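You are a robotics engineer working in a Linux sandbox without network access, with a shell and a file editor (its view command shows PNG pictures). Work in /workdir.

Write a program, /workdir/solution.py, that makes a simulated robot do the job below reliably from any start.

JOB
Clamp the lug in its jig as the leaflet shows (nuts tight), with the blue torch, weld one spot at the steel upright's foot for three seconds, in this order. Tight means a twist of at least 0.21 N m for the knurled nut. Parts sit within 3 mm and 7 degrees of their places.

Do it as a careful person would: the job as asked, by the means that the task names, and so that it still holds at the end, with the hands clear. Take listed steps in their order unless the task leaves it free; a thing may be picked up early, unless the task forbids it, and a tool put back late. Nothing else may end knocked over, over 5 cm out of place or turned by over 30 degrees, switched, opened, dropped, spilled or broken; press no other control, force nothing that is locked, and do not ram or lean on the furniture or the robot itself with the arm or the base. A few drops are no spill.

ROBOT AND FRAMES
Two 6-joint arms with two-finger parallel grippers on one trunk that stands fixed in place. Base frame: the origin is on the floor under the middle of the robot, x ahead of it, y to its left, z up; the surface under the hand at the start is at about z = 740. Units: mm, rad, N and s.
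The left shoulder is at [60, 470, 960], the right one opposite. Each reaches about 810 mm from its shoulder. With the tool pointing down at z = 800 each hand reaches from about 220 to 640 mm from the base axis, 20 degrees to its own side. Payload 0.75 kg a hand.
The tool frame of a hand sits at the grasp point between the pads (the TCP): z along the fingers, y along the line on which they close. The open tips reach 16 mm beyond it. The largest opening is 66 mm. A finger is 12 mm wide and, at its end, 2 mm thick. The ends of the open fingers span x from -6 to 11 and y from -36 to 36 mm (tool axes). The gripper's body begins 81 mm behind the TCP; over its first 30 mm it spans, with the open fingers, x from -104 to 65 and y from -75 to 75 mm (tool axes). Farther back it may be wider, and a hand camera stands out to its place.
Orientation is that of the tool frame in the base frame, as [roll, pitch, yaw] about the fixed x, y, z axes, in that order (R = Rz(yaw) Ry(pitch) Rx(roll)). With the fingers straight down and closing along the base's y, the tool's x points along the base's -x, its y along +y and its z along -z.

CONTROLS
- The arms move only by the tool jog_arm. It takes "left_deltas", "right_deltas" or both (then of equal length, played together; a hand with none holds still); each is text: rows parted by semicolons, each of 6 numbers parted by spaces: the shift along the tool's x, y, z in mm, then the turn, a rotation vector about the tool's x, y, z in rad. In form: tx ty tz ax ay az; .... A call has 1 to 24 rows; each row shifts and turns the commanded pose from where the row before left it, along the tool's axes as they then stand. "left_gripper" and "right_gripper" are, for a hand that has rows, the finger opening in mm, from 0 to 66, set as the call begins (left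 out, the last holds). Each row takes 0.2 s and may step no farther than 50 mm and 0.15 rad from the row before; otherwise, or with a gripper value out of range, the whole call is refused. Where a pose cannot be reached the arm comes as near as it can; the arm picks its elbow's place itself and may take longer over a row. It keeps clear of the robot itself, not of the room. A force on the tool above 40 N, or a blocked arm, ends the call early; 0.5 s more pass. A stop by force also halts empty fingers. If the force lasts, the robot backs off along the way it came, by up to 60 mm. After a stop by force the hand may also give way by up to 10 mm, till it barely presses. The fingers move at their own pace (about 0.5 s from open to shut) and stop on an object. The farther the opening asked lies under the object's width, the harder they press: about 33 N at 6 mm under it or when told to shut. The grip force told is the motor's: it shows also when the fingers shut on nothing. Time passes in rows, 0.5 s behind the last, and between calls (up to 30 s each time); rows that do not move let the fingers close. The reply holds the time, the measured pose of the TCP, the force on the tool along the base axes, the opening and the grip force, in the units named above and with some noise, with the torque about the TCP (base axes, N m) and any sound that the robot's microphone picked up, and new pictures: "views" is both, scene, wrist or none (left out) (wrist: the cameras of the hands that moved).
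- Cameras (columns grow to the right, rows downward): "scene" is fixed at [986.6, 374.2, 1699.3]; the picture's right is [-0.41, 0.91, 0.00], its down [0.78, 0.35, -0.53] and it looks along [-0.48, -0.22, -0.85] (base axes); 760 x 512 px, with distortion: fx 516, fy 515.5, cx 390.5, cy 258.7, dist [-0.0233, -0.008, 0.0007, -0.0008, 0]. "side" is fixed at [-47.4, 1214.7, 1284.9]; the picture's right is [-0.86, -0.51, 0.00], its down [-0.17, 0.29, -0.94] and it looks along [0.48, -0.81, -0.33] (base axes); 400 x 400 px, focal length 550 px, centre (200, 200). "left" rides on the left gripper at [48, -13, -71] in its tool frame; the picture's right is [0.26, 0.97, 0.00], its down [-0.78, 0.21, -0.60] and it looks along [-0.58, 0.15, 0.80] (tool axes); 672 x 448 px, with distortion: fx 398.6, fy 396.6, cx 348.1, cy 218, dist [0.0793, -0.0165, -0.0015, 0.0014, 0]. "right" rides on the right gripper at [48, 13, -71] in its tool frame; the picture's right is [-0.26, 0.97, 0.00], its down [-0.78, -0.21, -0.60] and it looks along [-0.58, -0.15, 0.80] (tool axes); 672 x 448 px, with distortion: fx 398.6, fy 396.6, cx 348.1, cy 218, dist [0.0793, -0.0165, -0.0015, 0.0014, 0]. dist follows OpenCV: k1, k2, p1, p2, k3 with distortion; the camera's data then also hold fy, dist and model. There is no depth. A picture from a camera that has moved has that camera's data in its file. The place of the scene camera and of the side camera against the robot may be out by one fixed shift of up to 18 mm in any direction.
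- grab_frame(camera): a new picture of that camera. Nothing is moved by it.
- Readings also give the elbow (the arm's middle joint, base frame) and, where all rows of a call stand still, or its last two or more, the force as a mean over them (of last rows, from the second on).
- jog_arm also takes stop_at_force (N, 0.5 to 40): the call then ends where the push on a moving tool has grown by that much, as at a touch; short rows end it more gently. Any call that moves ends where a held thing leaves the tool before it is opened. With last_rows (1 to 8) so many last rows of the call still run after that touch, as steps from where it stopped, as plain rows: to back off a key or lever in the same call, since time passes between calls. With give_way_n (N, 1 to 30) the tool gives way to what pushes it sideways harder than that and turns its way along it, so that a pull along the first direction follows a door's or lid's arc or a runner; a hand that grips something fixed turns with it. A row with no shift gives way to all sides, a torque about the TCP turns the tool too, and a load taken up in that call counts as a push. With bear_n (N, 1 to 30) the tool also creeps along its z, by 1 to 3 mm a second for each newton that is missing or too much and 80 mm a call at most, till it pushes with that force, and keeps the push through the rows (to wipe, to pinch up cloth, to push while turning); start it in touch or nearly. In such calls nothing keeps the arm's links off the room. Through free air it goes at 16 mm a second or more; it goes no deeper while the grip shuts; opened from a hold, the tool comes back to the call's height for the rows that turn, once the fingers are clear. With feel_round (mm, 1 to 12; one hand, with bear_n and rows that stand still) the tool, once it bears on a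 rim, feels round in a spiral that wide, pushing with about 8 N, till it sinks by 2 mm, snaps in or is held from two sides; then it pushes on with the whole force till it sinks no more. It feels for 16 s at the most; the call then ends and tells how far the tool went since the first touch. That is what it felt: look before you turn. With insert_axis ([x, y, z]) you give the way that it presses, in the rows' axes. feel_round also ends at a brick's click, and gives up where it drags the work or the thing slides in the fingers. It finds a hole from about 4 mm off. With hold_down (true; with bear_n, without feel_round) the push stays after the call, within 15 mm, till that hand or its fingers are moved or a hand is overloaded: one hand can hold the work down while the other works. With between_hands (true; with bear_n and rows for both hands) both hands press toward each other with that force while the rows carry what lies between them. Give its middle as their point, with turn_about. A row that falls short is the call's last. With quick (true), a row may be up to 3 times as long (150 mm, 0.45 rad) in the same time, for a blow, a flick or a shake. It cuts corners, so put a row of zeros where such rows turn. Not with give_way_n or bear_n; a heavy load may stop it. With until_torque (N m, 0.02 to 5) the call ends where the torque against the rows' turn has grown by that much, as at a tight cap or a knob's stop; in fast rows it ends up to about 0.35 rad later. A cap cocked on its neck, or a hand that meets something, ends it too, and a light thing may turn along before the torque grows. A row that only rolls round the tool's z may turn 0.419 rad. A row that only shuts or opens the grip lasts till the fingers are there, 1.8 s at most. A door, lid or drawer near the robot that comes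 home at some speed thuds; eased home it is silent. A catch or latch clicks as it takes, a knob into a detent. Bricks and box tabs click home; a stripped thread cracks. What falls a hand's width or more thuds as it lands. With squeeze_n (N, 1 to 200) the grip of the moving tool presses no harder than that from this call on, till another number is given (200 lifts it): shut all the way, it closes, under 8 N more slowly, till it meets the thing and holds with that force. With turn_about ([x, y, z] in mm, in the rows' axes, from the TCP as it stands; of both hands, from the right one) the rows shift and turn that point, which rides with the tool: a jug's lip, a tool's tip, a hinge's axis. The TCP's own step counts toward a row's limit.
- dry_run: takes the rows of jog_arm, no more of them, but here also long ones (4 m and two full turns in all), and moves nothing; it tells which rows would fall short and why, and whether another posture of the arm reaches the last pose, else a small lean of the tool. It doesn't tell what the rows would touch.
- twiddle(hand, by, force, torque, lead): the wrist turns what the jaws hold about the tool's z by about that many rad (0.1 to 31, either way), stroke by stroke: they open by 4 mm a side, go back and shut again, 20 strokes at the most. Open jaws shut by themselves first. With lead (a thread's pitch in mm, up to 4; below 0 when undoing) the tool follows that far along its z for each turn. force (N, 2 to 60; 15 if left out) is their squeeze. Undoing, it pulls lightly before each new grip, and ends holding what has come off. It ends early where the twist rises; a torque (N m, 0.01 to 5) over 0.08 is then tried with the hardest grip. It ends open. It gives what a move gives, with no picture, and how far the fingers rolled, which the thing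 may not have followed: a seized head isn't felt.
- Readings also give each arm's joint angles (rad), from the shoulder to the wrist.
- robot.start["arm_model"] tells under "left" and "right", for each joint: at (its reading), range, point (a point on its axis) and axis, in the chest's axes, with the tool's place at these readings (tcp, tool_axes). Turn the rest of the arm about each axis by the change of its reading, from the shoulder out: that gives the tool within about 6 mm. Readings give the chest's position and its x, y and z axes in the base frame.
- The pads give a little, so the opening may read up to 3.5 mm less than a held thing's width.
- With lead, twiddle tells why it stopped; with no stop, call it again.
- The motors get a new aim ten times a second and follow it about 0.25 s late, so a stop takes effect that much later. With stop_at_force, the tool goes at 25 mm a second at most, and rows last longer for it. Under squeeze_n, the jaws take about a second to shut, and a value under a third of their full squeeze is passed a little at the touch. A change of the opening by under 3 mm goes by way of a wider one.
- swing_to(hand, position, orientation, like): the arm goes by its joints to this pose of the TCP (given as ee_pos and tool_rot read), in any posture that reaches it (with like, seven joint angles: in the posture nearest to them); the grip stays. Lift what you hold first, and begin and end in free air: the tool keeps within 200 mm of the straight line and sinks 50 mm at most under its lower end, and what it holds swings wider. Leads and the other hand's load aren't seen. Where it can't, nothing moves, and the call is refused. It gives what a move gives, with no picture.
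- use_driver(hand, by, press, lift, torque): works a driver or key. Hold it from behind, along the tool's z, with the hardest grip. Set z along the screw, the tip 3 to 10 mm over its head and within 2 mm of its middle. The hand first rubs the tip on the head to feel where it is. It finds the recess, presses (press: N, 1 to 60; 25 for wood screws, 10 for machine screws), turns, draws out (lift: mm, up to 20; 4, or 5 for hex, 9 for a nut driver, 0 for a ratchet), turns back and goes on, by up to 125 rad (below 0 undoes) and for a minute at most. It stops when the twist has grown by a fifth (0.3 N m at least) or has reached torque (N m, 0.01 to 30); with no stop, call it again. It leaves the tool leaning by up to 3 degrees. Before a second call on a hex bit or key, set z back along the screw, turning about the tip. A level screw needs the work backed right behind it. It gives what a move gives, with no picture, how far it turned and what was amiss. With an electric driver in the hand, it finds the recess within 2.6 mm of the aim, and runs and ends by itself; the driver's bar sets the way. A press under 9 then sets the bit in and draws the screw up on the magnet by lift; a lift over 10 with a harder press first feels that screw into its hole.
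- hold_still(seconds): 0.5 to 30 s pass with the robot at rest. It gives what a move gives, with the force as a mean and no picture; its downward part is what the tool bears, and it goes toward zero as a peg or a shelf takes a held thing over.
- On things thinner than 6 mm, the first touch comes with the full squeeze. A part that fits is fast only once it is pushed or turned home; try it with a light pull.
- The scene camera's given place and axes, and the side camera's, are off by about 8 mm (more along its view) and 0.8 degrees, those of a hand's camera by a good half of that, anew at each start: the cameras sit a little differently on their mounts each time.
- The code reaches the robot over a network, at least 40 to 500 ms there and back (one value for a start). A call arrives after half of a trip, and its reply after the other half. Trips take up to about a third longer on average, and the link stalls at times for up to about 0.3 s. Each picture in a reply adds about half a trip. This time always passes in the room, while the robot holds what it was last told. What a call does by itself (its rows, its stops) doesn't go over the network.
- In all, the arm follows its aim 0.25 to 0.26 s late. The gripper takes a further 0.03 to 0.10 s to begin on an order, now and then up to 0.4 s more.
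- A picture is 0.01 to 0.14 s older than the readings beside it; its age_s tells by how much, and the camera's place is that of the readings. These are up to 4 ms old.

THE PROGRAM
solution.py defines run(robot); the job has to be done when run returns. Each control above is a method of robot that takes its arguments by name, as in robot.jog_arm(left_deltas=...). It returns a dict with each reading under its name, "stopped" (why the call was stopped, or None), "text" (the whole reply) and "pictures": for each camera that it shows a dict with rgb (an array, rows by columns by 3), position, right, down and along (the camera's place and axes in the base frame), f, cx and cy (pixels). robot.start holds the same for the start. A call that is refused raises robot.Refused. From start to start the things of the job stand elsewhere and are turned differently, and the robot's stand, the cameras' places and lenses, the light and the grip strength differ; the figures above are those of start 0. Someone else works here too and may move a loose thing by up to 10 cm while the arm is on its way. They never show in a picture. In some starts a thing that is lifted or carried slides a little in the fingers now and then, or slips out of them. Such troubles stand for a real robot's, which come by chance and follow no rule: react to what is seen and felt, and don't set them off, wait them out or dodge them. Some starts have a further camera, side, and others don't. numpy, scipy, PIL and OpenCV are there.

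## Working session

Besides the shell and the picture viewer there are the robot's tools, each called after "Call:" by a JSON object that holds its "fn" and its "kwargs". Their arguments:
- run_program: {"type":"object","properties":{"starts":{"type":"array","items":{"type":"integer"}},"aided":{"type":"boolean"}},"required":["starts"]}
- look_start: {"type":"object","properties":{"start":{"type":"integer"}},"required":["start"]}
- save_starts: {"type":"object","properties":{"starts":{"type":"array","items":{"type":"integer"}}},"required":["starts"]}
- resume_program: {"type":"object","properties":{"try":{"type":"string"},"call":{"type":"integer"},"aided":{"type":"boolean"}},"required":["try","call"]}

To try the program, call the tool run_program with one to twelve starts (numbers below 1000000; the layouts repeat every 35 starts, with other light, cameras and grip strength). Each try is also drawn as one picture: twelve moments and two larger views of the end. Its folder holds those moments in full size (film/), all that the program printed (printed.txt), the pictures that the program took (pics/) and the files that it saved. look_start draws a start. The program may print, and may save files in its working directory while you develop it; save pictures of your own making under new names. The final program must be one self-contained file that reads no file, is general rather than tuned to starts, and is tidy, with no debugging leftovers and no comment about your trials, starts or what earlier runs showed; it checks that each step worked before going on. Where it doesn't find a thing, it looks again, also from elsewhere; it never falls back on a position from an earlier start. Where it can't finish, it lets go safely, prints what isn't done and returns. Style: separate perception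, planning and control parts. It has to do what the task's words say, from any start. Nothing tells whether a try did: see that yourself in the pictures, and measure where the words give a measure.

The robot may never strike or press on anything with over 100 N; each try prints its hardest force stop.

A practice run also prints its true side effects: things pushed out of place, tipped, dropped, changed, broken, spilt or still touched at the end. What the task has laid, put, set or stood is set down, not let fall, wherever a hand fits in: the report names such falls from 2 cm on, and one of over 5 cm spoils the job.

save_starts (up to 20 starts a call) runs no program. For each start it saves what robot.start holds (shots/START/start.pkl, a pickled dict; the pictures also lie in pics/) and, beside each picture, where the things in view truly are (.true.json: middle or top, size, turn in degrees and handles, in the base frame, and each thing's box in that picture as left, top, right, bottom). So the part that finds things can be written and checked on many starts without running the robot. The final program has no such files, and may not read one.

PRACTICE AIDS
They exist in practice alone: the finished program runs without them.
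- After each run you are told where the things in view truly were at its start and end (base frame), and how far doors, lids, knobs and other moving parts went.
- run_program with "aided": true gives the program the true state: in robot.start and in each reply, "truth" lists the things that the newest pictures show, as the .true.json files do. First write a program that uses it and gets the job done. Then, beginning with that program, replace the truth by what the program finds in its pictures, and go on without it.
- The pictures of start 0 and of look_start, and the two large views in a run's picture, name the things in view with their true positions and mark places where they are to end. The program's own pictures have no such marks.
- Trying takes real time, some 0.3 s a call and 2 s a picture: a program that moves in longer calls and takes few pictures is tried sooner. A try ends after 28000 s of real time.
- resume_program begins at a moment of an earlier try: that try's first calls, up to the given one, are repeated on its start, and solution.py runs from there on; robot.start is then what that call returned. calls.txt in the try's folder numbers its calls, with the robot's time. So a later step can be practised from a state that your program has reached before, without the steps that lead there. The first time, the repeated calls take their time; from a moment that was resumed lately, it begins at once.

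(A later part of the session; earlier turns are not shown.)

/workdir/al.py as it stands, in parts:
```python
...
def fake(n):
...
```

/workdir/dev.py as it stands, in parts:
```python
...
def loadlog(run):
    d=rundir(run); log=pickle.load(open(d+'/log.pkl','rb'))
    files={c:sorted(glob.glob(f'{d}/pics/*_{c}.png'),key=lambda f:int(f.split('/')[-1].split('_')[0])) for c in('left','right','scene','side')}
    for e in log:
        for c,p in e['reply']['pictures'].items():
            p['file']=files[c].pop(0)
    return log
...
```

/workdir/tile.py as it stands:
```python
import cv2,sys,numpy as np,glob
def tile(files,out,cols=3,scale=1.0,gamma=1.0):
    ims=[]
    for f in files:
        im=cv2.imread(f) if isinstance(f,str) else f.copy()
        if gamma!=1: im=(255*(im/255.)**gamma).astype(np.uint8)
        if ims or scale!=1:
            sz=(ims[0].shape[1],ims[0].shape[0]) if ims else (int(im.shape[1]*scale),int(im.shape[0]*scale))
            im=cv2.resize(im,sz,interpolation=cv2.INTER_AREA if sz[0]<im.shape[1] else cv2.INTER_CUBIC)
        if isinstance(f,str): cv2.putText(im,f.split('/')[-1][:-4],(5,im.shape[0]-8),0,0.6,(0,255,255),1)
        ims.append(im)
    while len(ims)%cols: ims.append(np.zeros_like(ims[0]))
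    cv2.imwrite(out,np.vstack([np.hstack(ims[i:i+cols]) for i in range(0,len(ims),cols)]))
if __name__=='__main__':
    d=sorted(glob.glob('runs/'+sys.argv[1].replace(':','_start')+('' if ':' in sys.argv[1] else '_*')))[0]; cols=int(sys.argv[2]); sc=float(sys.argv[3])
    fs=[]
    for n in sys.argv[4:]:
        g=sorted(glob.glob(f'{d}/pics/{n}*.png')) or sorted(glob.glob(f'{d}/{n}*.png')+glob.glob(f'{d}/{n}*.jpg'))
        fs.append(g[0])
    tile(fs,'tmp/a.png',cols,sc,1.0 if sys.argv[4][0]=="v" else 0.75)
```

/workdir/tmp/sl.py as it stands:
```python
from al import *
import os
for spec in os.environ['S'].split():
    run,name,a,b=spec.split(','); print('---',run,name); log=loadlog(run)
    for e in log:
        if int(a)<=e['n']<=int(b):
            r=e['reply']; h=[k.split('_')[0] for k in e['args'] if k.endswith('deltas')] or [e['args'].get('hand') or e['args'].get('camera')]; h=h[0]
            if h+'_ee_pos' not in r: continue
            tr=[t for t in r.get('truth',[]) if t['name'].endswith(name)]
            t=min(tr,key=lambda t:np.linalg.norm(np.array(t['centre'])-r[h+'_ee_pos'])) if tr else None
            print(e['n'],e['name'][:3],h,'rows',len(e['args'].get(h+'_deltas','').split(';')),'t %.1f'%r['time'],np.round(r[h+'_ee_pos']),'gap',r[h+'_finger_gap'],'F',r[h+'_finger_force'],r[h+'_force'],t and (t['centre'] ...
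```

View /workdir/tmp/a.png

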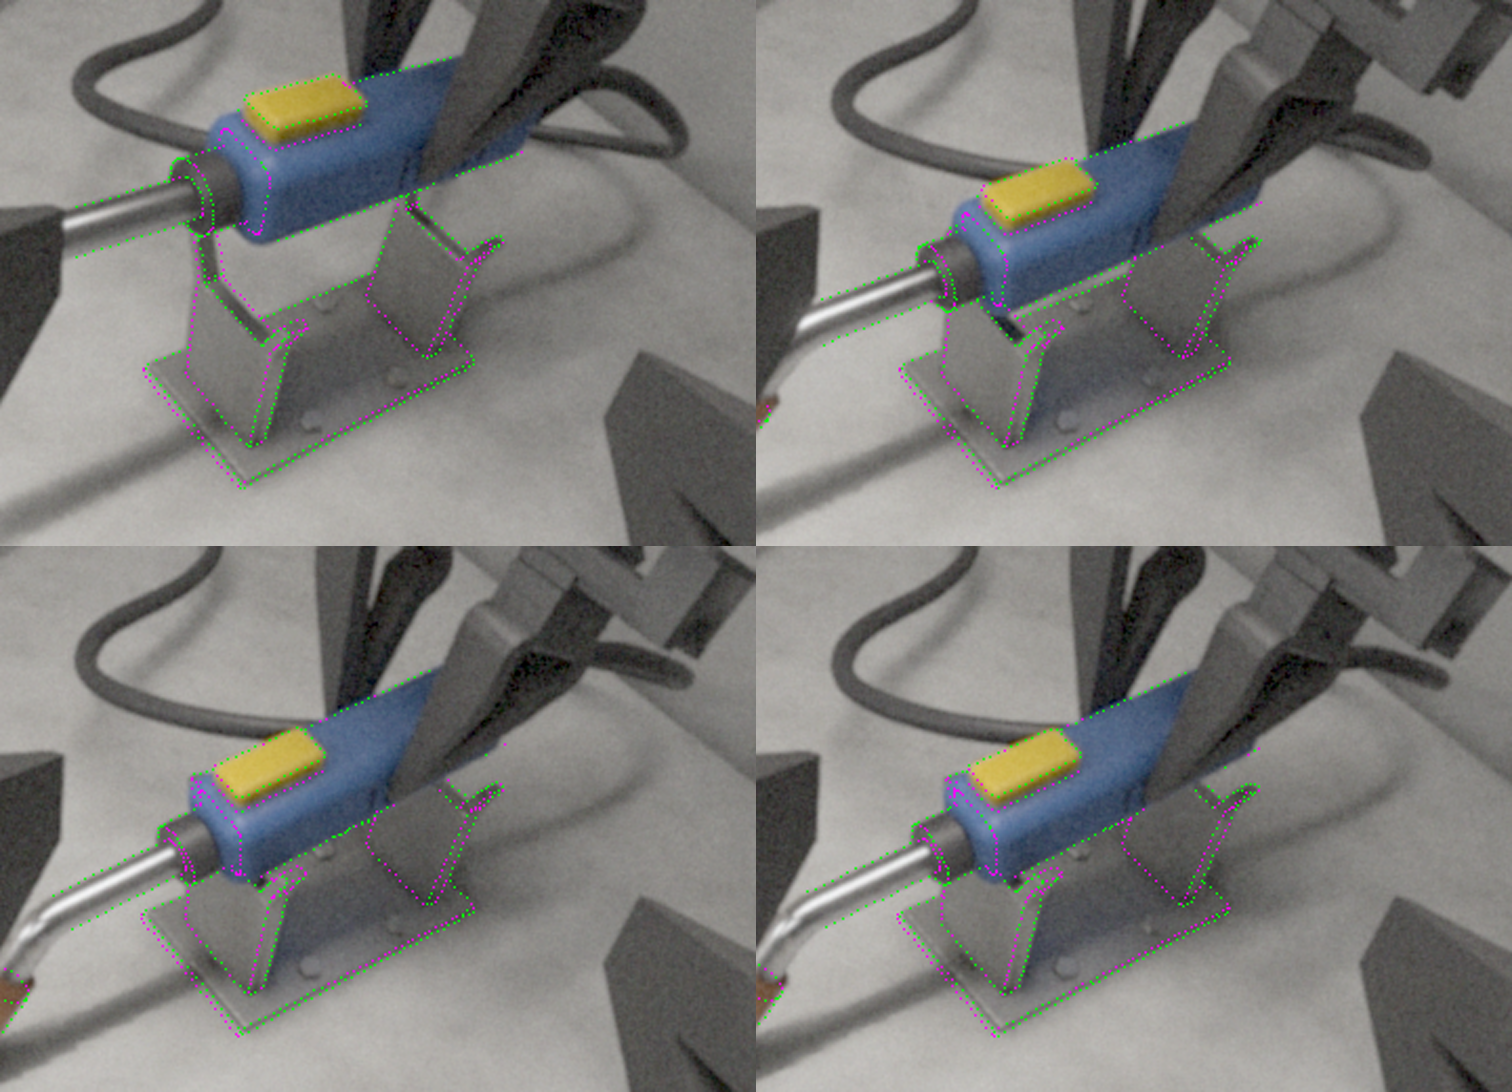

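```bash
cd /workdir; for s in 0 2 15 3 14; do echo "--- $s"; awk '/glow/{f=1} f' runs/030_start$s/printed.txt | grep -E "torch|SINK|right moved" | cut -c1-150 | sed 's/moved.*\] F/F/' ; done; W=170 ./pr 031:3 371 392
```

```text
--- 0
994 watch right F [ 0.8 0.6 -1. ]
994     torch [ 17.13 -278.49 120.5  0.57 -0.04 89.83] slip [-1.71 -0.05 0.76 -0.58 -0.56 0.11] TRUE [  18. -279.  100.] -90.0 1
997 watch right F [ 1.3 -0.4 -1.2]
997     torch [ 16.07 -278.13 90.09 -0.38 -0.24 90.33] slip [-0.52 -0.02 0.19 0.02 0.08 0.04] TRUE [  17. -280.   69.] -90.0 0
1000 watch right F [ 0.6 0.9 -1.7]
1000     torch [ 15.94 -278.45 84.02 -0.31 -0.43 90.08] slip [ 0.02 0.03 -0.01 -0.08 0.02 0. ] TRUE [  17. -280.   64.] -90.0 0
1000       SINK [-2.45 2.62 7.55 0.07 -0.07 0.37] pressed 0.0 0 q1 0.760
1003 watch right F [-0.7 -0.3 -1.4]
1003     torch [ 18.8 -283.28 76.88 -1.21 -0.29 89.78] slip [-0.05 -0.02 -0. 0.13 0.06 0. ] TRUE [  20. -285.   56.] -90.0 0
1003       SINK [ 0.4 -2.21 0.41 -0.6 -0.55 0.07] pressed 0.0 0 q1 0.774
1008 locate torch [ 19.64 -284.18 76.31 -0.4 -0.3 89.67] moved [ 1.24 -3.11 -0.17 -0.07 -0.04 -0.04] 0.90 227 0.90 227 TRUE [  21. -284.   56.] -90.0 
--- 2
1146 watch right F [ 0.8 0.8 -2.4]
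1146     torch [ 17.26 -283.34 124.42 0.44 -2.01 89.83] slip [-0.8 -0.08 0.12 0.93 -1.52 -0.19] TRUE [  18. -283.  103.] -90.0 2
1149 watch right F [-0.3 -0.3 -0.8]
1149     torch [ 17.75 -280.09 90.91 -0.64 -0.61 89.81] slip [ 0.04 0.02 -0.18 0.43 0.06 -0.04] TRUE [  18. -280.   70.] -90.0 0
1152 watch right F [-5.4 0.5 -2.9]
1152     torch [ 19.58 -280.96 85.41 -0.44 -0.39 89.9 ] slip [ 0.08 0.02 -0.06 0.01 -0.08 -0.06] TRUE [  20. -281.   64.] -90.0 0
1152       SINK [-0.02 0.53 8.2 0.04 -0.18 0.02] pressed 0.0 0 q1 0.588
1155 watch right F [ 0.6 0. -1.2]
1155     torch [ 19.21 -283.37 79.21 -0.49 0.11 90.05] slip [-0.12 -0.01 0.11 -0.21 -0.04 -0.03] TRUE [  20. -284.   58.] -90.0 1
1155       SINK [-0.39 -1.89 2. -0.31 0.11 0.18] pressed 0.0 0 q1 0.601
1160 locate torch [ 19.39 -283.94 76.51 -0.57 -0.32 89.84] moved [-0.21 -2.45 -0.7 -0.09 -0.21 -0.03] 0.88 237 0.88 237 TRUE [  19. -284.   56.] -90.0
--- 15
986 watch right F [ 0.7 1.4 -1.3]
986     torch [ 19.35 -280.7 118.99 -0.18 -0.2 90.25] slip [-0.63 -0.09 0.14 0.29 -0.17 -0.1 ] TRUE [  20. -281.   98.] -90.0 0
989 watch right F [ 0.4 0.3 -1.9]
989     torch [ 20.23 -280.88 89.98 -0.63 -0.22 90.18] slip [-0.51 -0.07 0.18 0.31 0.09 -0.06] TRUE [  21. -281.   69.] -90.0 1
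992 watch right F [-1.2 0.6 -1.4]
992     torch [ 19.9 -281.54 82.82 -0.04 -0.13 89.85] slip [ 0.44 -0.01 -0.17 0.06 -0.04 -0.01] TRUE [  20. -282.   62.] -90.0 1
992       SINK [ 0.34 -0.32 6.55 0.06 0.04 -0.08] pressed 0.0 0 q1 0.625
995 watch right F [-0.4 0.1 -0.8]
995     torch [ 20.04 -281.48 79.76 -0.19 -0.17 89.87] slip [-0.37 -0.01 0.09 0.05 0.03 0. ] TRUE [  20. -282.   59.] -90.0 1
995       SINK [ 0.48 -0.27 3.49 -0.01 -0.08 -0.06] pressed 0.0 0 q1 0.630
998 watch right F [ 0.8 -0.1 -0.2]
998     torch [ 19.49 -281.76 77.31 -0.31 -0.16 89.77] slip [ 0.01 0.01 0. -0.04 0. -0. ] TRUE [  20. -282.   57.] -90.0 1
998       SINK [-0.07 -0.55 1.04 -0.1 -0.15 -0.16] pressed 0.5 0 q1 0.634
1003 locate torch [ 18.68 -282.54 76.  -0.11 -0.24 89.71] moved [-0.88 -1.33 -0.27 0.08 -0.08 -0.22] 0.86 215 0.86 215 TRUE [  19. -282.   56.] -90.0 
--- 3
1145 watch right F [-1.3 -0.4 -2.2]
1145     torch [ 17.52 -279.62 116.67 -0.05 -0.54 90.14] slip [ 0.23 0.12 0.29 -0.23 0.55 -0.33] TRUE [  17. -280.   97.] -90.0 0
1148 watch right F [-3.1 -0.8 -1.9]
1148     torch [ 17.58 -279.86 87.81 0.39 0.22 90.23] slip [-0.01 0.03 -0.07 -0.09 0.01 -0.02] TRUE [  17. -279.   69.] -90.0 1
1151 watch right F [-5. -0.1 -2. ]
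1151     torch [ 21.55 -280.19 82.21 -0.4 -0.38 89.85] slip [-0. 0. 0.1 -0.12 0.1 -0.05] TRUE [  21. -280.   63.] -90.0 0
1151       SINK [ 1.17 0.28 7.96 0.08 -0.38 -0.06] pressed 0.0 0 q1 0.746
1154 watch right F [-0.3 0. -1.3]
1154     torch [ 20.04 -280.02 76.81 -0.68 -0.04 89.9 ] slip [ 0.03 0.06 -0.04 -0.26 -0.11 -0.13] TRUE [  19. -280.   58.] -90.0 1
1154       SINK [-0.34 0.44 2.55 -0.32 -0.35 -0.01] pressed 0.0 0 q1 0.756
1159 locate torch [ 21.13 -279.8 76.41 -0.1  0.08 89.98] moved [ 0.75 0.67 2.16 -0.02 0.1 0.07] 0.80 216 0.80 216 TRUE [  21. -279.   56.] -90.0 0
--- 14
1102 watch right F [ 0.5 1. -0.9]
1102     torch [ 18.17 -276.82 124.15 6.74 -7.11 89.59] slip [ 0.99 0.07 5.59 -0.01 9.12 0.09] TRUE [  19. -275.  102.] -90.0 9
1105 watch right F [-7.6 -2.9 -2.9]
1105     torch [ 21.58 -279.57 92.64 0.23 -0.31 90.05] slip [-0.09 0.01 0. -0.05 0.08 0.01] TRUE [  21. -280.   70.] -90.0 1
1108 watch right F [ 0.8 -0.4 -1.9]
1108     torch [ 19.53 -280.06 85.03 0.15 0.2 89.96] slip [-0.01 -0. -0.02 0.01 -0.04 0. ] TRUE [  19. -280.   63.] -90.0 1
1108       SINK [-1.44 0.53 7.41 0.09 0.25 0.36] pressed 0.0 0 q1 0.877
1111 watch right F [-1.9 -1.4 0.4]
1111     torch [ 20.58 -280.98 78.5 -1.03 0.31 89.68] slip [-0.03 0.01 -0.02 -0.02 -0.05 -0.01] TRUE [  20. -281.   57.] -90.0 1
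1111       SINK [-0.39 -0.38 0.88 -0.73 -0.43 0.08] pressed 0.0 0 q1 0.882
1116 locate torch [ 21.03 -280.04 78.32 0.03 0.19 89.41] moved [ 0.05 0.56 0.7 0.02 0.16 -0.19] 0.83 188 0.83 188 TRUE [  21. -280.   56.] -90.0 0
371 watch right moved [0.03 0.79 0.46 -0.42 0.18 -0.06] [0.76 331, 0.79 749] F [1.8 0.7 1.7]
371 WELD 0.56 [55. 15. 15.] [0.14 0.52 -0.84] head 0 lean 15 camz -0.3
373 locate torch [20.78 -280.01 76.57 -0.11 -0.01 89.81] moved [0.69 0.83 1.55 -0.09 -0.68 -0.08] 0.83 185 0.78 278 TRUE [20. -281. 56.] -90.0 0
375 locate torch [20.78 -280.61 76.94 -0.3 -0.23 89.89] moved [0.01 -0.6 0.37 0.02 -0.27 0.08] 0.81 240 0.76 341 TRUE [20. -281. 56.] -90.0 0
384 gripped 31.8 [-0.31 0.62 1.02 -0.14 0.01 0.01]
389 watch right moved [-0.56 0.4 -0.89 -0.05 -0.03 0.03] [0.89 87, 0.80 388, 0.80 262] F [0.5 -0.2 -2.1]
389 torch [-58.48 -159.99 203.03 6.24 20.57 52.31] slip [0.03 -0.16 0.48 0.4 -0.21 -0.2] TRUE [-66. -161. 185.] -125.0 22
389 pivot [0.64 -0.06 -1.22 -0.43 -0.2 0.09]
389 WELD again 0.17 [55. 15. 15.] [0.14 0.52 -0.84] [-0. -0. -1. 0.09 -1. 0.]
391 watch right moved [-0.23 0.23 0.14 -0.07 -0.08 0.01] [0.85 123, 0.81 447, 0.81 262] F [0.8 0. -1.7]
391 torch [-57.75 -145.79 170.15 6.49 20.73 52.78] slip [0.01 -0. -0.01 0.04 -0.07 -0.04] TRUE [-65. -147. 151.] -125.0 22
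391 pivot [-0.02 0.02 0.07 -0.04 -0.07 0.03]
391 WELD again 0.17 [55. 15. 15.] [0.14 0.52 -0.84] [-0. -0. -1. 0.09 -1. 0.]
```

```bash
cd /workdir; S="031:3,torch,452,468" python3 - < tmp/sl.py | cut -c1-150; W=150 ./pr 031:3 783 890 | grep -E "torch|SINK|right|TROUBLE|grip" | sed 's/moved.*\] F/F/'
```

```text
--- 031:3 torch
452 swi left rows 1 t 746.6 [ 395. -189.  949.] gap 66.0 F 0.1 [2.8, -5.5, -1.3] ([503.0, -327.0, 802.0], -106.0, 36) 
453 jog left rows 24 t 752.2 [327. 476. 973.] gap 66.0 F 0.1 [3.2, -0.5, 0.0] ([503.0, -327.0, 802.0], -106.0, 36) 
454 jog left rows 3 t 753.4 [304. 478. 971.] gap 66.0 F 0.1 [4.4, 1.0, 0.5] ([503.0, -327.0, 802.0], -106.0, 36) 
455 swi right rows 1 t 754.2 [ 519. -376.  857.] gap 66.0 F 0.1 [-3.4, 1.4, -0.9] ([503.0, -327.0, 802.0], -105.0, 37) 
456 jog right rows 2 t 755.3 [ 520. -376.  857.] gap 66.0 F 0.1 [-4.2, 0.4, 0.6] ([503.0, -327.0, 802.0], -105.0, 37) 
457 jog right rows 9 t 757.7 [ 525. -396.  891.] gap 66.0 F 0.1 [1.0, 0.3, -3.9] ([500.0, -335.0, 785.0], -135.0, 27) 
458 jog right rows 1 t 758.6 [ 525. -396.  891.] gap 66.0 F 0.1 [0.3, 0.8, -2.8] ([500.0, -335.0, 785.0], -135.0, 27) 
459 jog right rows 10 t 761.3 [ 316. -471.  976.] gap 66.0 F 0.2 [4.5, -1.2, 0.8] ([500.0, -335.0, 785.0], -135.0, 27) 
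460 jog right rows 11 t 764.4 [ 508. -324.  891.] gap 66.0 F 0.1 [-5.0, -2.4, -0.1] ([500.0, -335.0, 785.0], -135.0, 27) 
462 jog right rows 15 t 768.3 [ 458. -299.  879.] gap 66.0 F 0.0 [-0.1, -0.3, 1.2] ([500.0, -335.0, 785.0], -135.0, 27) 
464 jog right rows 24 t 774.2 [ 506. -286.  911.] gap 66.0 F 0.1 [-4.5, -2.2, 0.9] ([500.0, -335.0, 785.0], -135.0, 27) 
465 jog right rows 9 t 776.7 [ 513. -282.  897.] gap 66.0 F 0.0 [0.5, 0.1, 1.9] ([500.0, -335.0, 785.0], -135.0, 27) 
467 jog right rows 7 t 782.7 [ 503. -281.  917.] gap 66.0 F 0.0 [0.3, -0.4, 2.1] ([500.0, -335.0, 785.0], -135.0, 27) 
783 choose torch [-3.1 -302.14 63.03 -18.68 -20.11 41.76] [0.71 265, 0.73 343, 0.64 311] [-1.4 8.9 1.9 3.1 -0.6 -0.8 -0.7 -3.9 -4.1 -5.6 -4.4] TRUE [5
786 locate torch [-2.79 -301.13 63.69 -18.65 -19.76 41.91] moved [0.31 1.01 0.66 -0.12 0.34 0.08] 0.78 318 0.78 318 TRUE [5. -305. 45.] -135.0 27
788 locate torch [-3.38 -301.25 64.17 -18.58 -20.67 42.1] moved [-0.58 -0.12 0.48 0.32 -0.77 0.36] 0.80 346 0.80 346 TRUE [5. -305. 45.] -135.0 27
795 gripped 31.8 [0.45 0.84 -0.02 0.07 0.16 -0.16]
803 watch right F [-1.1 0.3 -1.4]
803 torch [21.47 -281.99 118.01 -1.66 0.99 89.86] slip [-1.09 -0.26 -0.55 0.85 1.33 0.34] TRUE [20. -284. 97.] -90.0 1
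806 watch right F [-1.9 0.7 0.8]
806 torch [21.55 -281.36 89.76 -2.36 2.45 89.08] slip [0.17 -0.04 -0.16 -0.3 2.3 0.87] TRUE [20. -283. 69.] -91.0 3
809 watch right F [1.1 4.4 0.7]
809 torch [20.34 -279.4 79.24 -7.47 6.37 89.29] slip [-0.48 0.02 -0.49 0.54 8.33 0.12] TRUE [19. -284. 59.] -91.0 8
809 SINK [-0.69 1.67 2.36 -8.83 -0.7 -0.42] pressed 0.0 0 q1 0.924
814 locate torch [24.32 -281.92 76.87 0.22 -0.11 89.87] moved [3.29 -0.84 -0.01 0.2 0.07 -0.04] 0.31 338 0.31 338 TRUE [13. -272. 63.] -121.0 20
814 TROUBLE the torch does not rest in its stand
825 choose torch [20.32 -275.01 81.63 17.49 11.8 57.82] [0.78 247, 0.70 336, 0.70 380] [-7.7 9.9 7.2 -1. 2.6 -1.6 -2.5 -4.1 -3.8 -4.3 -2.9] TRUE [13. 
829 locate torch [24.55 -269.96 82.53 17.59 11.63 57.81] moved [4.22 5.06 0.91 0.16 -0.1 -0.04] 0.91 116 0.91 116 TRUE [13. -272. 63.] -121.0 20
831 locate torch [24.73 -270.37 82.84 17.83 11.22 57.63] moved [0.18 -0.42 0.31 0.35 -0.21 -0.25] 0.95 179 0.95 179 TRUE [13. -272. 63.] -121.0 20
838 gripped 31.8 [0.15 -0.69 0.02 0.16 -0.08 0.13]
846 watch right F [-0.6 -0.3 -0.7]
846 torch [18.14 -282.51 118.67 -0.61 0.62 90.19] slip [-1.19 0.1 -0.93 0.18 -0.92 -0.48] TRUE [17. -288. 98.] -90.0 1
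849 watch right F [-7.4 0.4 5.1]
849 torch [19.96 -280.64 91.39 -0.96 0.21 89.41] slip [0.08 0.09 -0.05 -0.74 -0.91 0.1] TRUE [19. -286. 70.] -91.0 1
852 watch right F [-15.4 -0.1 12.7]
852 torch [20.14 -281.81 87.89 -1.06 0.77 88.76] slip [-0.9 -0.04 -1.15 -0.83 -1.43 0.58] TRUE [18. -286. 67.] -91.0 1
852 SINK [-0.9 -0.74 11.01 -1.17 -0.19 -1.15] pressed 2.3 0 q1 0.840
855 watch right F [-20.1 -2.3 18.4]
855 torch [20.55 -280.89 84.88 -2.05 0.83 87.88] slip [-0.06 -0.07 -0.16 -1.51 -1.16 0.49] TRUE [19. -285. 63.] -92.0 2
855 SINK [-0.48 0.18 8. -1.85 -0.78 -2.03] pressed 5.5 0 q1 0.855
858 watch right F [-0.9 -1. -6.4]
858 torch [24.95 -282.94 106.91 0.07 -1.2 88.26] slip [-0.13 0.18 -0.22 0.59 2.67 -0.21] TRUE [23. -286. 86.] -92.0 1
861 watch right F [-8.8 0.3 1.7]
861 torch [24.54 -283.04 89.79 -0.08 -0.63 89.7] slip [-0.09 -0.05 0. 0.2 -0.03 0.1] TRUE [23. -286. 68.] -90.0 1
864 watch right F [-5.1 -1.4 7.]
864 torch [24.12 -283.02 87. -0.52 -0.29 89.82] slip [0.07 0. -0.05 -0.08 -0.3 -0.02] TRUE [23. -286. 66.] -90.0 1
864 SINK [3.09 -1.95 10.12 -0.15 -0.52 -0.1] pressed 0.9 0 q1 0.865
867 watch right F [-3.1 -4.4 13.7]
867 torch [24.27 -281.97 85.95 -1.77 -0.3 89.34] slip [0.11 -0.03 0.17 -0.27 -1.49 -0.28] TRUE [23. -286. 64.] -91.0 1
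867 SINK [3.23 -0.89 9.07 -0.94 -1.32 -0.56] pressed 5.6 0 q1 0.866
870 watch right F [-0.5 -0.1 -7.6]
870 torch [22.03 -280.2 105.94 -0.53 -1.32 89.79] slip [-0.08 0.04 -0.1 0.28 1.73 0.19] TRUE [21. -283. 85.] -90.0 1
873 watch right F [-6.8 0.1 0.9]
873 torch [20.74 -279.53 89.66 -0.67 -0.25 90.05] slip [-0.03 0.04 -0.2 -0.02 -0.06 0.] TRUE [19. -283. 68.] -90.0 1
876 watch right F [-10. 0.8 7.2]
876 torch [21.59 -279.03 87.78 -0.6 -0.49 90.04] slip [0.03 -0.01 0.06 -0.07 -0.24 -0.12] TRUE [21. -283. 66.] -90.0 1
876 SINK [-0.04 2.04 10.9 -0.08 -0.7 0.13] pressed 0.9 0 q1 0.863
879 watch right F [-13.8 0.3 15.7]
879 torch [22.76 -278.84 84.27 -2.03 0.54 90.05] slip [0.06 -0.04 0.03 -0.36 -1.38 -0.13] TRUE [21. -283. 63.] -90.0 1
879 SINK [1.12 2.23 7.39 -1.65 -0.95 0.15] pressed 5.7 0 q1 0.869
884 locate torch [25.81 -283.04 76.3 -0.03 0.02 87.95] moved [4.78 -1.96 -0.58 -0.03 -0.01 -1.96] 0.26 209 0.26 209 TRUE [28. -303. 70.] -112.0 27
884 TROUBLE the torch does not rest in its stand
```

View /workdir/runs/031_start3/film.png

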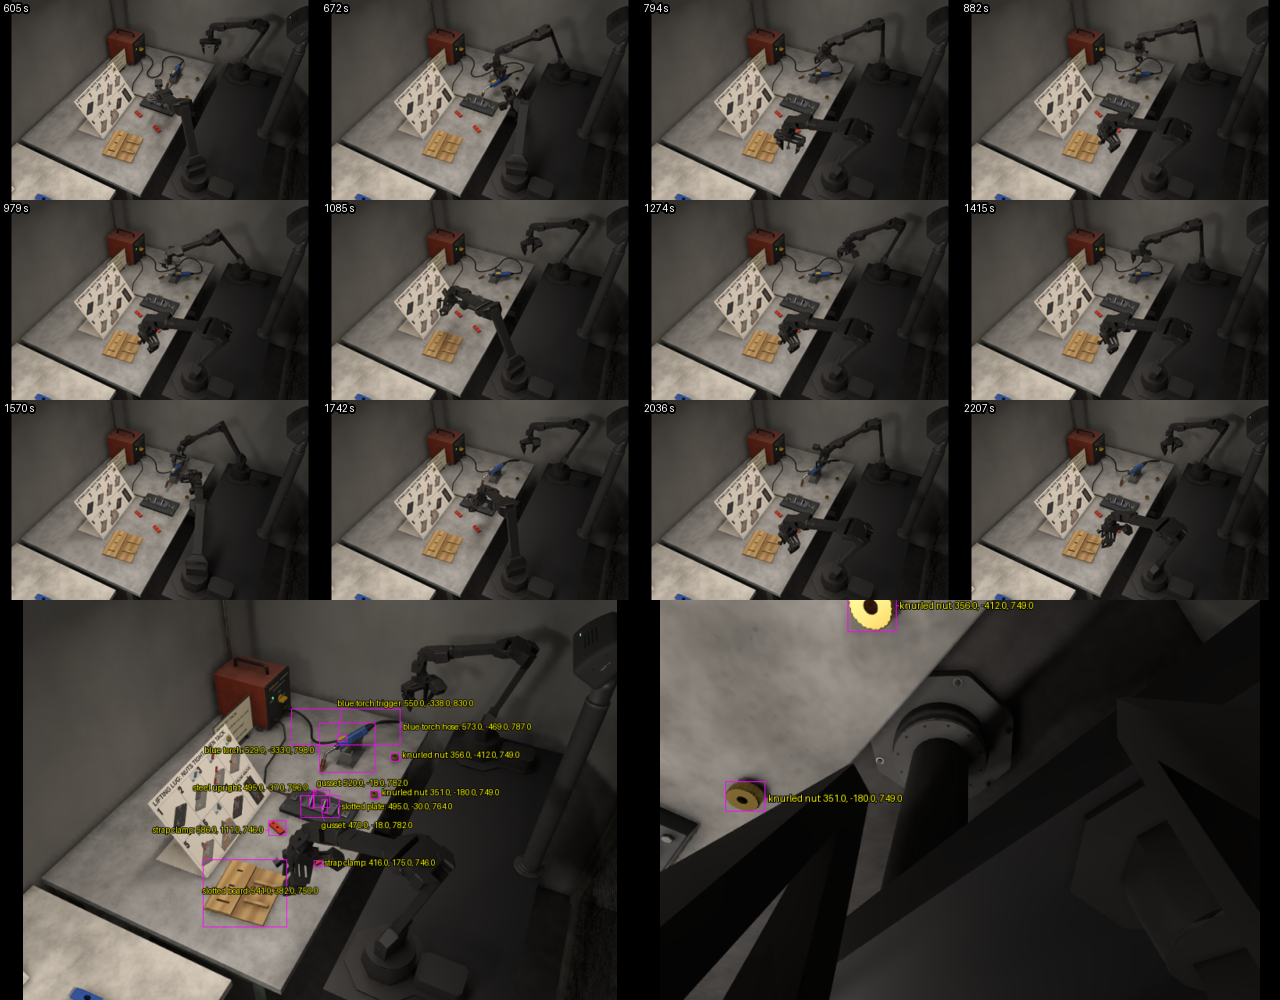

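```bash
cd /workdir; cat > tmp/x.py <<'E'
import cv2,glob,numpy as np
d=glob.glob('runs/031*')[0]
ims=[]
for n in ('v0803b','v0846b','v0783a','v0783b','v0783c','v0396b'):
    im=cv2.imread(glob.glob(f'{d}/{n}*')[0])
    im=(255*(im/255.)**0.7).astype(np.uint8)
    ims.append(cv2.resize(im,None,fx=.78,fy=.78,interpolation=cv2.INTER_AREA))
cv2.imwrite('tmp/a.png',np.vstack([np.hstack(ims[:3]),np.hstack(ims[3:])]))
from al import *
for r in ['031:3','030:3','030:0','030:2','030:14','030:15','030:16','030:32','030:10']:
    log=loadlog(r); out=[];last=None
    for e in log:
        for t in (e.get('truth') or e.get('reply',{}).get('truth') or []):
            if t['name']=='blue torch hose':
                c=t['centre']
                if last is None or np.abs(np.array(c)-last).max()>8: out.append((e.get('n'),[int(v) for v in c])); last=np.array(c); tt=t
    print(r,out[:9])
print(tt)
E
python3 - < tmp/x.py; cat al.py | head -40
```

```text
031:3 [(367, [669, -461, 756]), (386, [548, -403, 845]), (387, [544, -404, 835]), (388, [545, -403, 826]), (390, [545, -400, 817]), (400, [544, -394, 807]), (428, [606, -461, 800]), (430, [613, -464, 791]), (449, [596, -471, 795])]
030:3 [(10, [669, -461, 756]), (1093, [555, -405, 829]), (1095, [553, -404, 816]), (1097, [553, -400, 807]), (1099, [554, -399, 795]), (1110, [554, -392, 786]), (1139, [659, -461, 783]), (1140, [659, -461, 770]), (1146, [663, -462, 758])]
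030:0 [(12, [669, -411, 756]), (948, [609, -366, 832]), (949, [607, -368, 821]), (952, [606, -364, 797]), (954, [606, -362, 785]), (965, [609, -352, 777]), (988, [611, -357, 792]), (989, [664, -407, 782]), (990, [665, -407, 770])]
030:2 [(8, [619, -511, 756]), (1096, [512, -459, 832]), (1098, [509, -460, 815]), (1100, [510, -455, 800]), (1102, [509, -454, 789]), (1110, [511, -445, 781]), (1139, [513, -448, 791]), (1140, [610, -509, 783]), (1141, [611, -510, 770])]
030:14 [(8, [719, -411, 756]), (1055, [612, -359, 829]), (1056, [610, -360, 820]), (1059, [611, -354, 798]), (1061, [610, -354, 787]), (1069, [612, -345, 779]), (1097, [712, -407, 768]), (1099, [716, -407, 759])]
030:15 [(10, [620, -461, 756]), (936, [541, -414, 848]), (937, [539, -415, 836]), (940, [541, -408, 813]), (942, [541, -407, 801]), (950, [542, -400, 792]), (979, [544, -403, 806]), (980, [610, -460, 783]), (981, [612, -460, 772])]
030:16 [(8, [620, -511, 756]), (1206, [511, -458, 843]), (1208, [512, -459, 826]), (1210, [512, -453, 811]), (1212, [512, -452, 800]), (1224, [516, -442, 794]), (1249, [518, -447, 808]), (1250, [608, -510, 783]), (1251, [612, -510, 772])]
030:32 [(8, [719, -411, 756]), (1474, [610, -360, 835]), (1475, [609, -361, 825]), (1478, [609, -354, 801]), (1480, [609, -354, 789]), (1488, [611, -345, 780]), (1516, [615, -348, 793]), (1517, [709, -412, 781]), (1518, [710, -411, 769])]
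030:10 [(10, [669, -461, 756]), (1005, [555, -404, 834]), (1007, [553, -405, 820]), (1009, [552, -401, 806]), (1011, [554, -400, 795]), (1022, [553, -393, 786]), (1054, [658, -464, 784]), (1055, [659, -464, 771]), (1061, [662, -464, 758])]
{'name': 'blue torch hose', 'centre': [662.0, -464.0, 758.0], 'corners': [[514.0, -453.0, 829.0], [604.0, -623.0, 750.0], [849.0, -490.0, 780.0], [694.0, -282.0, 745.0]], 'top_z': 829.0}
from dev import *
from viz import *
from tile import tile
import time
for _f in sorted(glob.glob('/workdir/src/[a-z]_*.py'))+['/workdir/dbg/rec.py']: exec(compile(open(_f).read(),_f,'exec'))
def pic(p):
    p=dict(p); p['rgb']=cv2.imread(p['file'])[:,:,::-1]; return p
def start(s): return pickle.load(open(f'/workdir/shots/{s}/start.pkl','rb'))
def things(s):
    out={}
    for f in sorted(glob.glob(f'/workdir/shots/{s}/pics/*.true.json')):
        for t in json.load(open(f))['things']: out[t['name'],tuple(t['centre'])]=t
    return list(out.values())
_s=start(0); CAL={h:Calibration(Chain(_s['arm_model'][h],_s['chest position'])) for h in('left','right')}
def state(run,n): 
    return _U(open(glob.glob(rundir(run)+f'/state_{n:04d}_*')[0],'rb')).load()
exec('def adjust'+open('/workdir/ba.py').read().split('def adjust')[1])

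class FakeArm:
    def __init__(s,h,origin):
        s.hand=h; s.chain=CAL[h].chain; s.calibration=Calibration(s.chain); s.calibration.origin=np.array(origin,float); s.mount=told_mount(h); s.wanted=np.zeros(6); s.q=s.wanted=rest_posture(s); s.held=None; s.gap=66
def fake(n):
    th=things(n); to=[t for t in th if t['name']=='blue torch'][0]; J=np.array([to['centre'][0]-20,round(to['centre'][1],-1)+280,740]); b=Bench()
    for t in th:
        k={'slotted plate':BOARD,'strap clamp':CLAMP,'knurled nut':NUT,'blue torch':TORCH}.get(t['name'])
        if k:
            T=shift(*(np.array(t['centre'])-J)[:2])@rz(t['yaw'])@{BOARD:shift(0,50),TORCH:rz(180)@shift(-45)}.get(k,np.eye(4)); f=Frame(T); b.things+=[Thing(m,f,l) for m,l in SETS[k]]
    b.surveyed=True
    return b,Planner(b,[FakeArm(h,J) for h in('left','right')]),J
```

View /workdir/tmp/a.png

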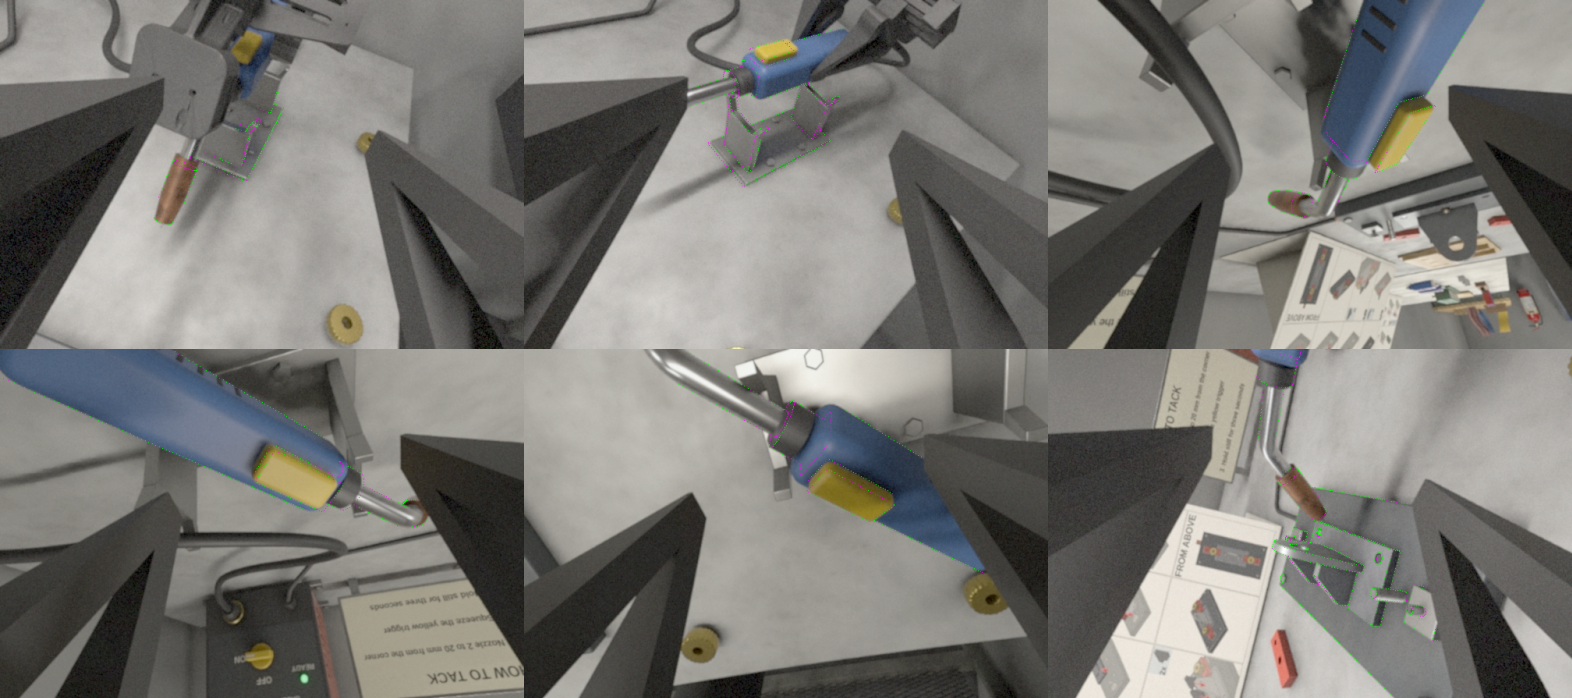

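```bash
cd /workdir; ls runs/031*/film; cat > tmp/x.py <<'E'
from al import *
for r,ns in [('031:3',(384,385,386,388,400,427,428,430)),('030:3',(1093,1110,1139)),('030:15',(936,950,980)),('030:16',(1206,1224)),('030:0',(965,)),('030:2',(1110,)),('030:14',(1069,))]:
    log=loadlog(r); J=fake(int(r.split(':')[1]))[2]
    for e in log:
        if e['n'] in ns:
            for t in (e.get('truth') or e.get('reply',{}).get('truth') or []):
                if t['name']=='blue torch hose': print(r,e['n'],(np.array(t['corners'])-J).astype(int).tolist())
import cv2,glob
fs=sorted(glob.glob('runs/031*/film/*'))
ims=[cv2.imread(fs[k]) for k in (0,1,2)]
print(ims[0].shape)
ims=[cv2.resize((255*(im[60:300,280:560]/255.)**0.6).astype(np.uint8),None,fx=1.9,fy=1.9,interpolation=cv2.INTER_CUBIC) for im in ims]
cv2.imwrite('tmp/a.png',np.hstack(ims))
E
python3 - < tmp/x.py
```

```text
00_605s.png
01_672s.png
02_794s.png
03_882s.png
04_979s.png
05_1085s.png
06_1274s.png
07_1415s.png
08_1570s.png
09_1742s.png
10_2036s.png
11_2207s.png
031:3 384 [[21, -423, 76], [108, -588, 8], [354, -460, 40], [209, -248, 5]]
031:3 385 [[18, -423, 103], [110, -587, 15], [354, -460, 40], [209, -248, 5]]
031:3 386 [[-134, -275, 282], [-146, -437, 194], [354, -460, 40], [196, -274, 7]]
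031:3 388 [[-138, -273, 241], [-148, -445, 152], [354, -460, 40], [197, -274, 6]]
031:3 400 [[-135, -240, 160], [-149, -437, 105], [354, -460, 40], [201, -271, 12]]
031:3 427 [[-137, -253, 192], [-152, -435, 124], [354, -460, 40], [202, -271, 7]]
031:3 428 [[44, -344, 78], [22, -583, 56], [354, -460, 40], [152, -275, 57]]
031:3 430 [[45, -343, 81], [47, -584, 28], [354, -460, 40], [146, -281, 64]]
030:3 1093 [[-147, -279, 258], [-139, -439, 161], [354, -460, 40], [199, -261, 7]]
030:3 1110 [[-147, -240, 136], [-143, -425, 69], [354, -460, 40], [218, -264, 5]]
030:3 1139 [[19, -421, 164], [96, -585, 58], [354, -460, 40], [202, -250, 6]]
030:15 936 [[-74, -302, 287], [-59, -479, 200], [354, -460, 40], [207, -256, 7]]
030:15 950 [[-76, -268, 162], [-71, -464, 87], [354, -460, 40], [229, -247, 5]]
030:15 980 [[17, -425, 166], [86, -582, 62], [354, -460, 40], [207, -248, 6]]
030:16 1206 [[-110, -288, 281], [-115, -458, 187], [354, -460, 40], [193, -263, 7]]
030:16 1224 [[-108, -249, 165], [-117, -440, 88], [354, -460, 40], [215, -253, 6]]
030:0 965 [[-53, -279, 138], [-44, -472, 54], [354, -460, 40], [234, -236, 6]]
030:2 1110 [[-129, -255, 142], [-131, -437, 63], [354, -460, 40], [213, -254, 5]]
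030:14 1069 [[-124, -256, 141], [-121, -445, 54], [354, -460, 40], [214, -253, 5]]
(400, 640, 3)
```

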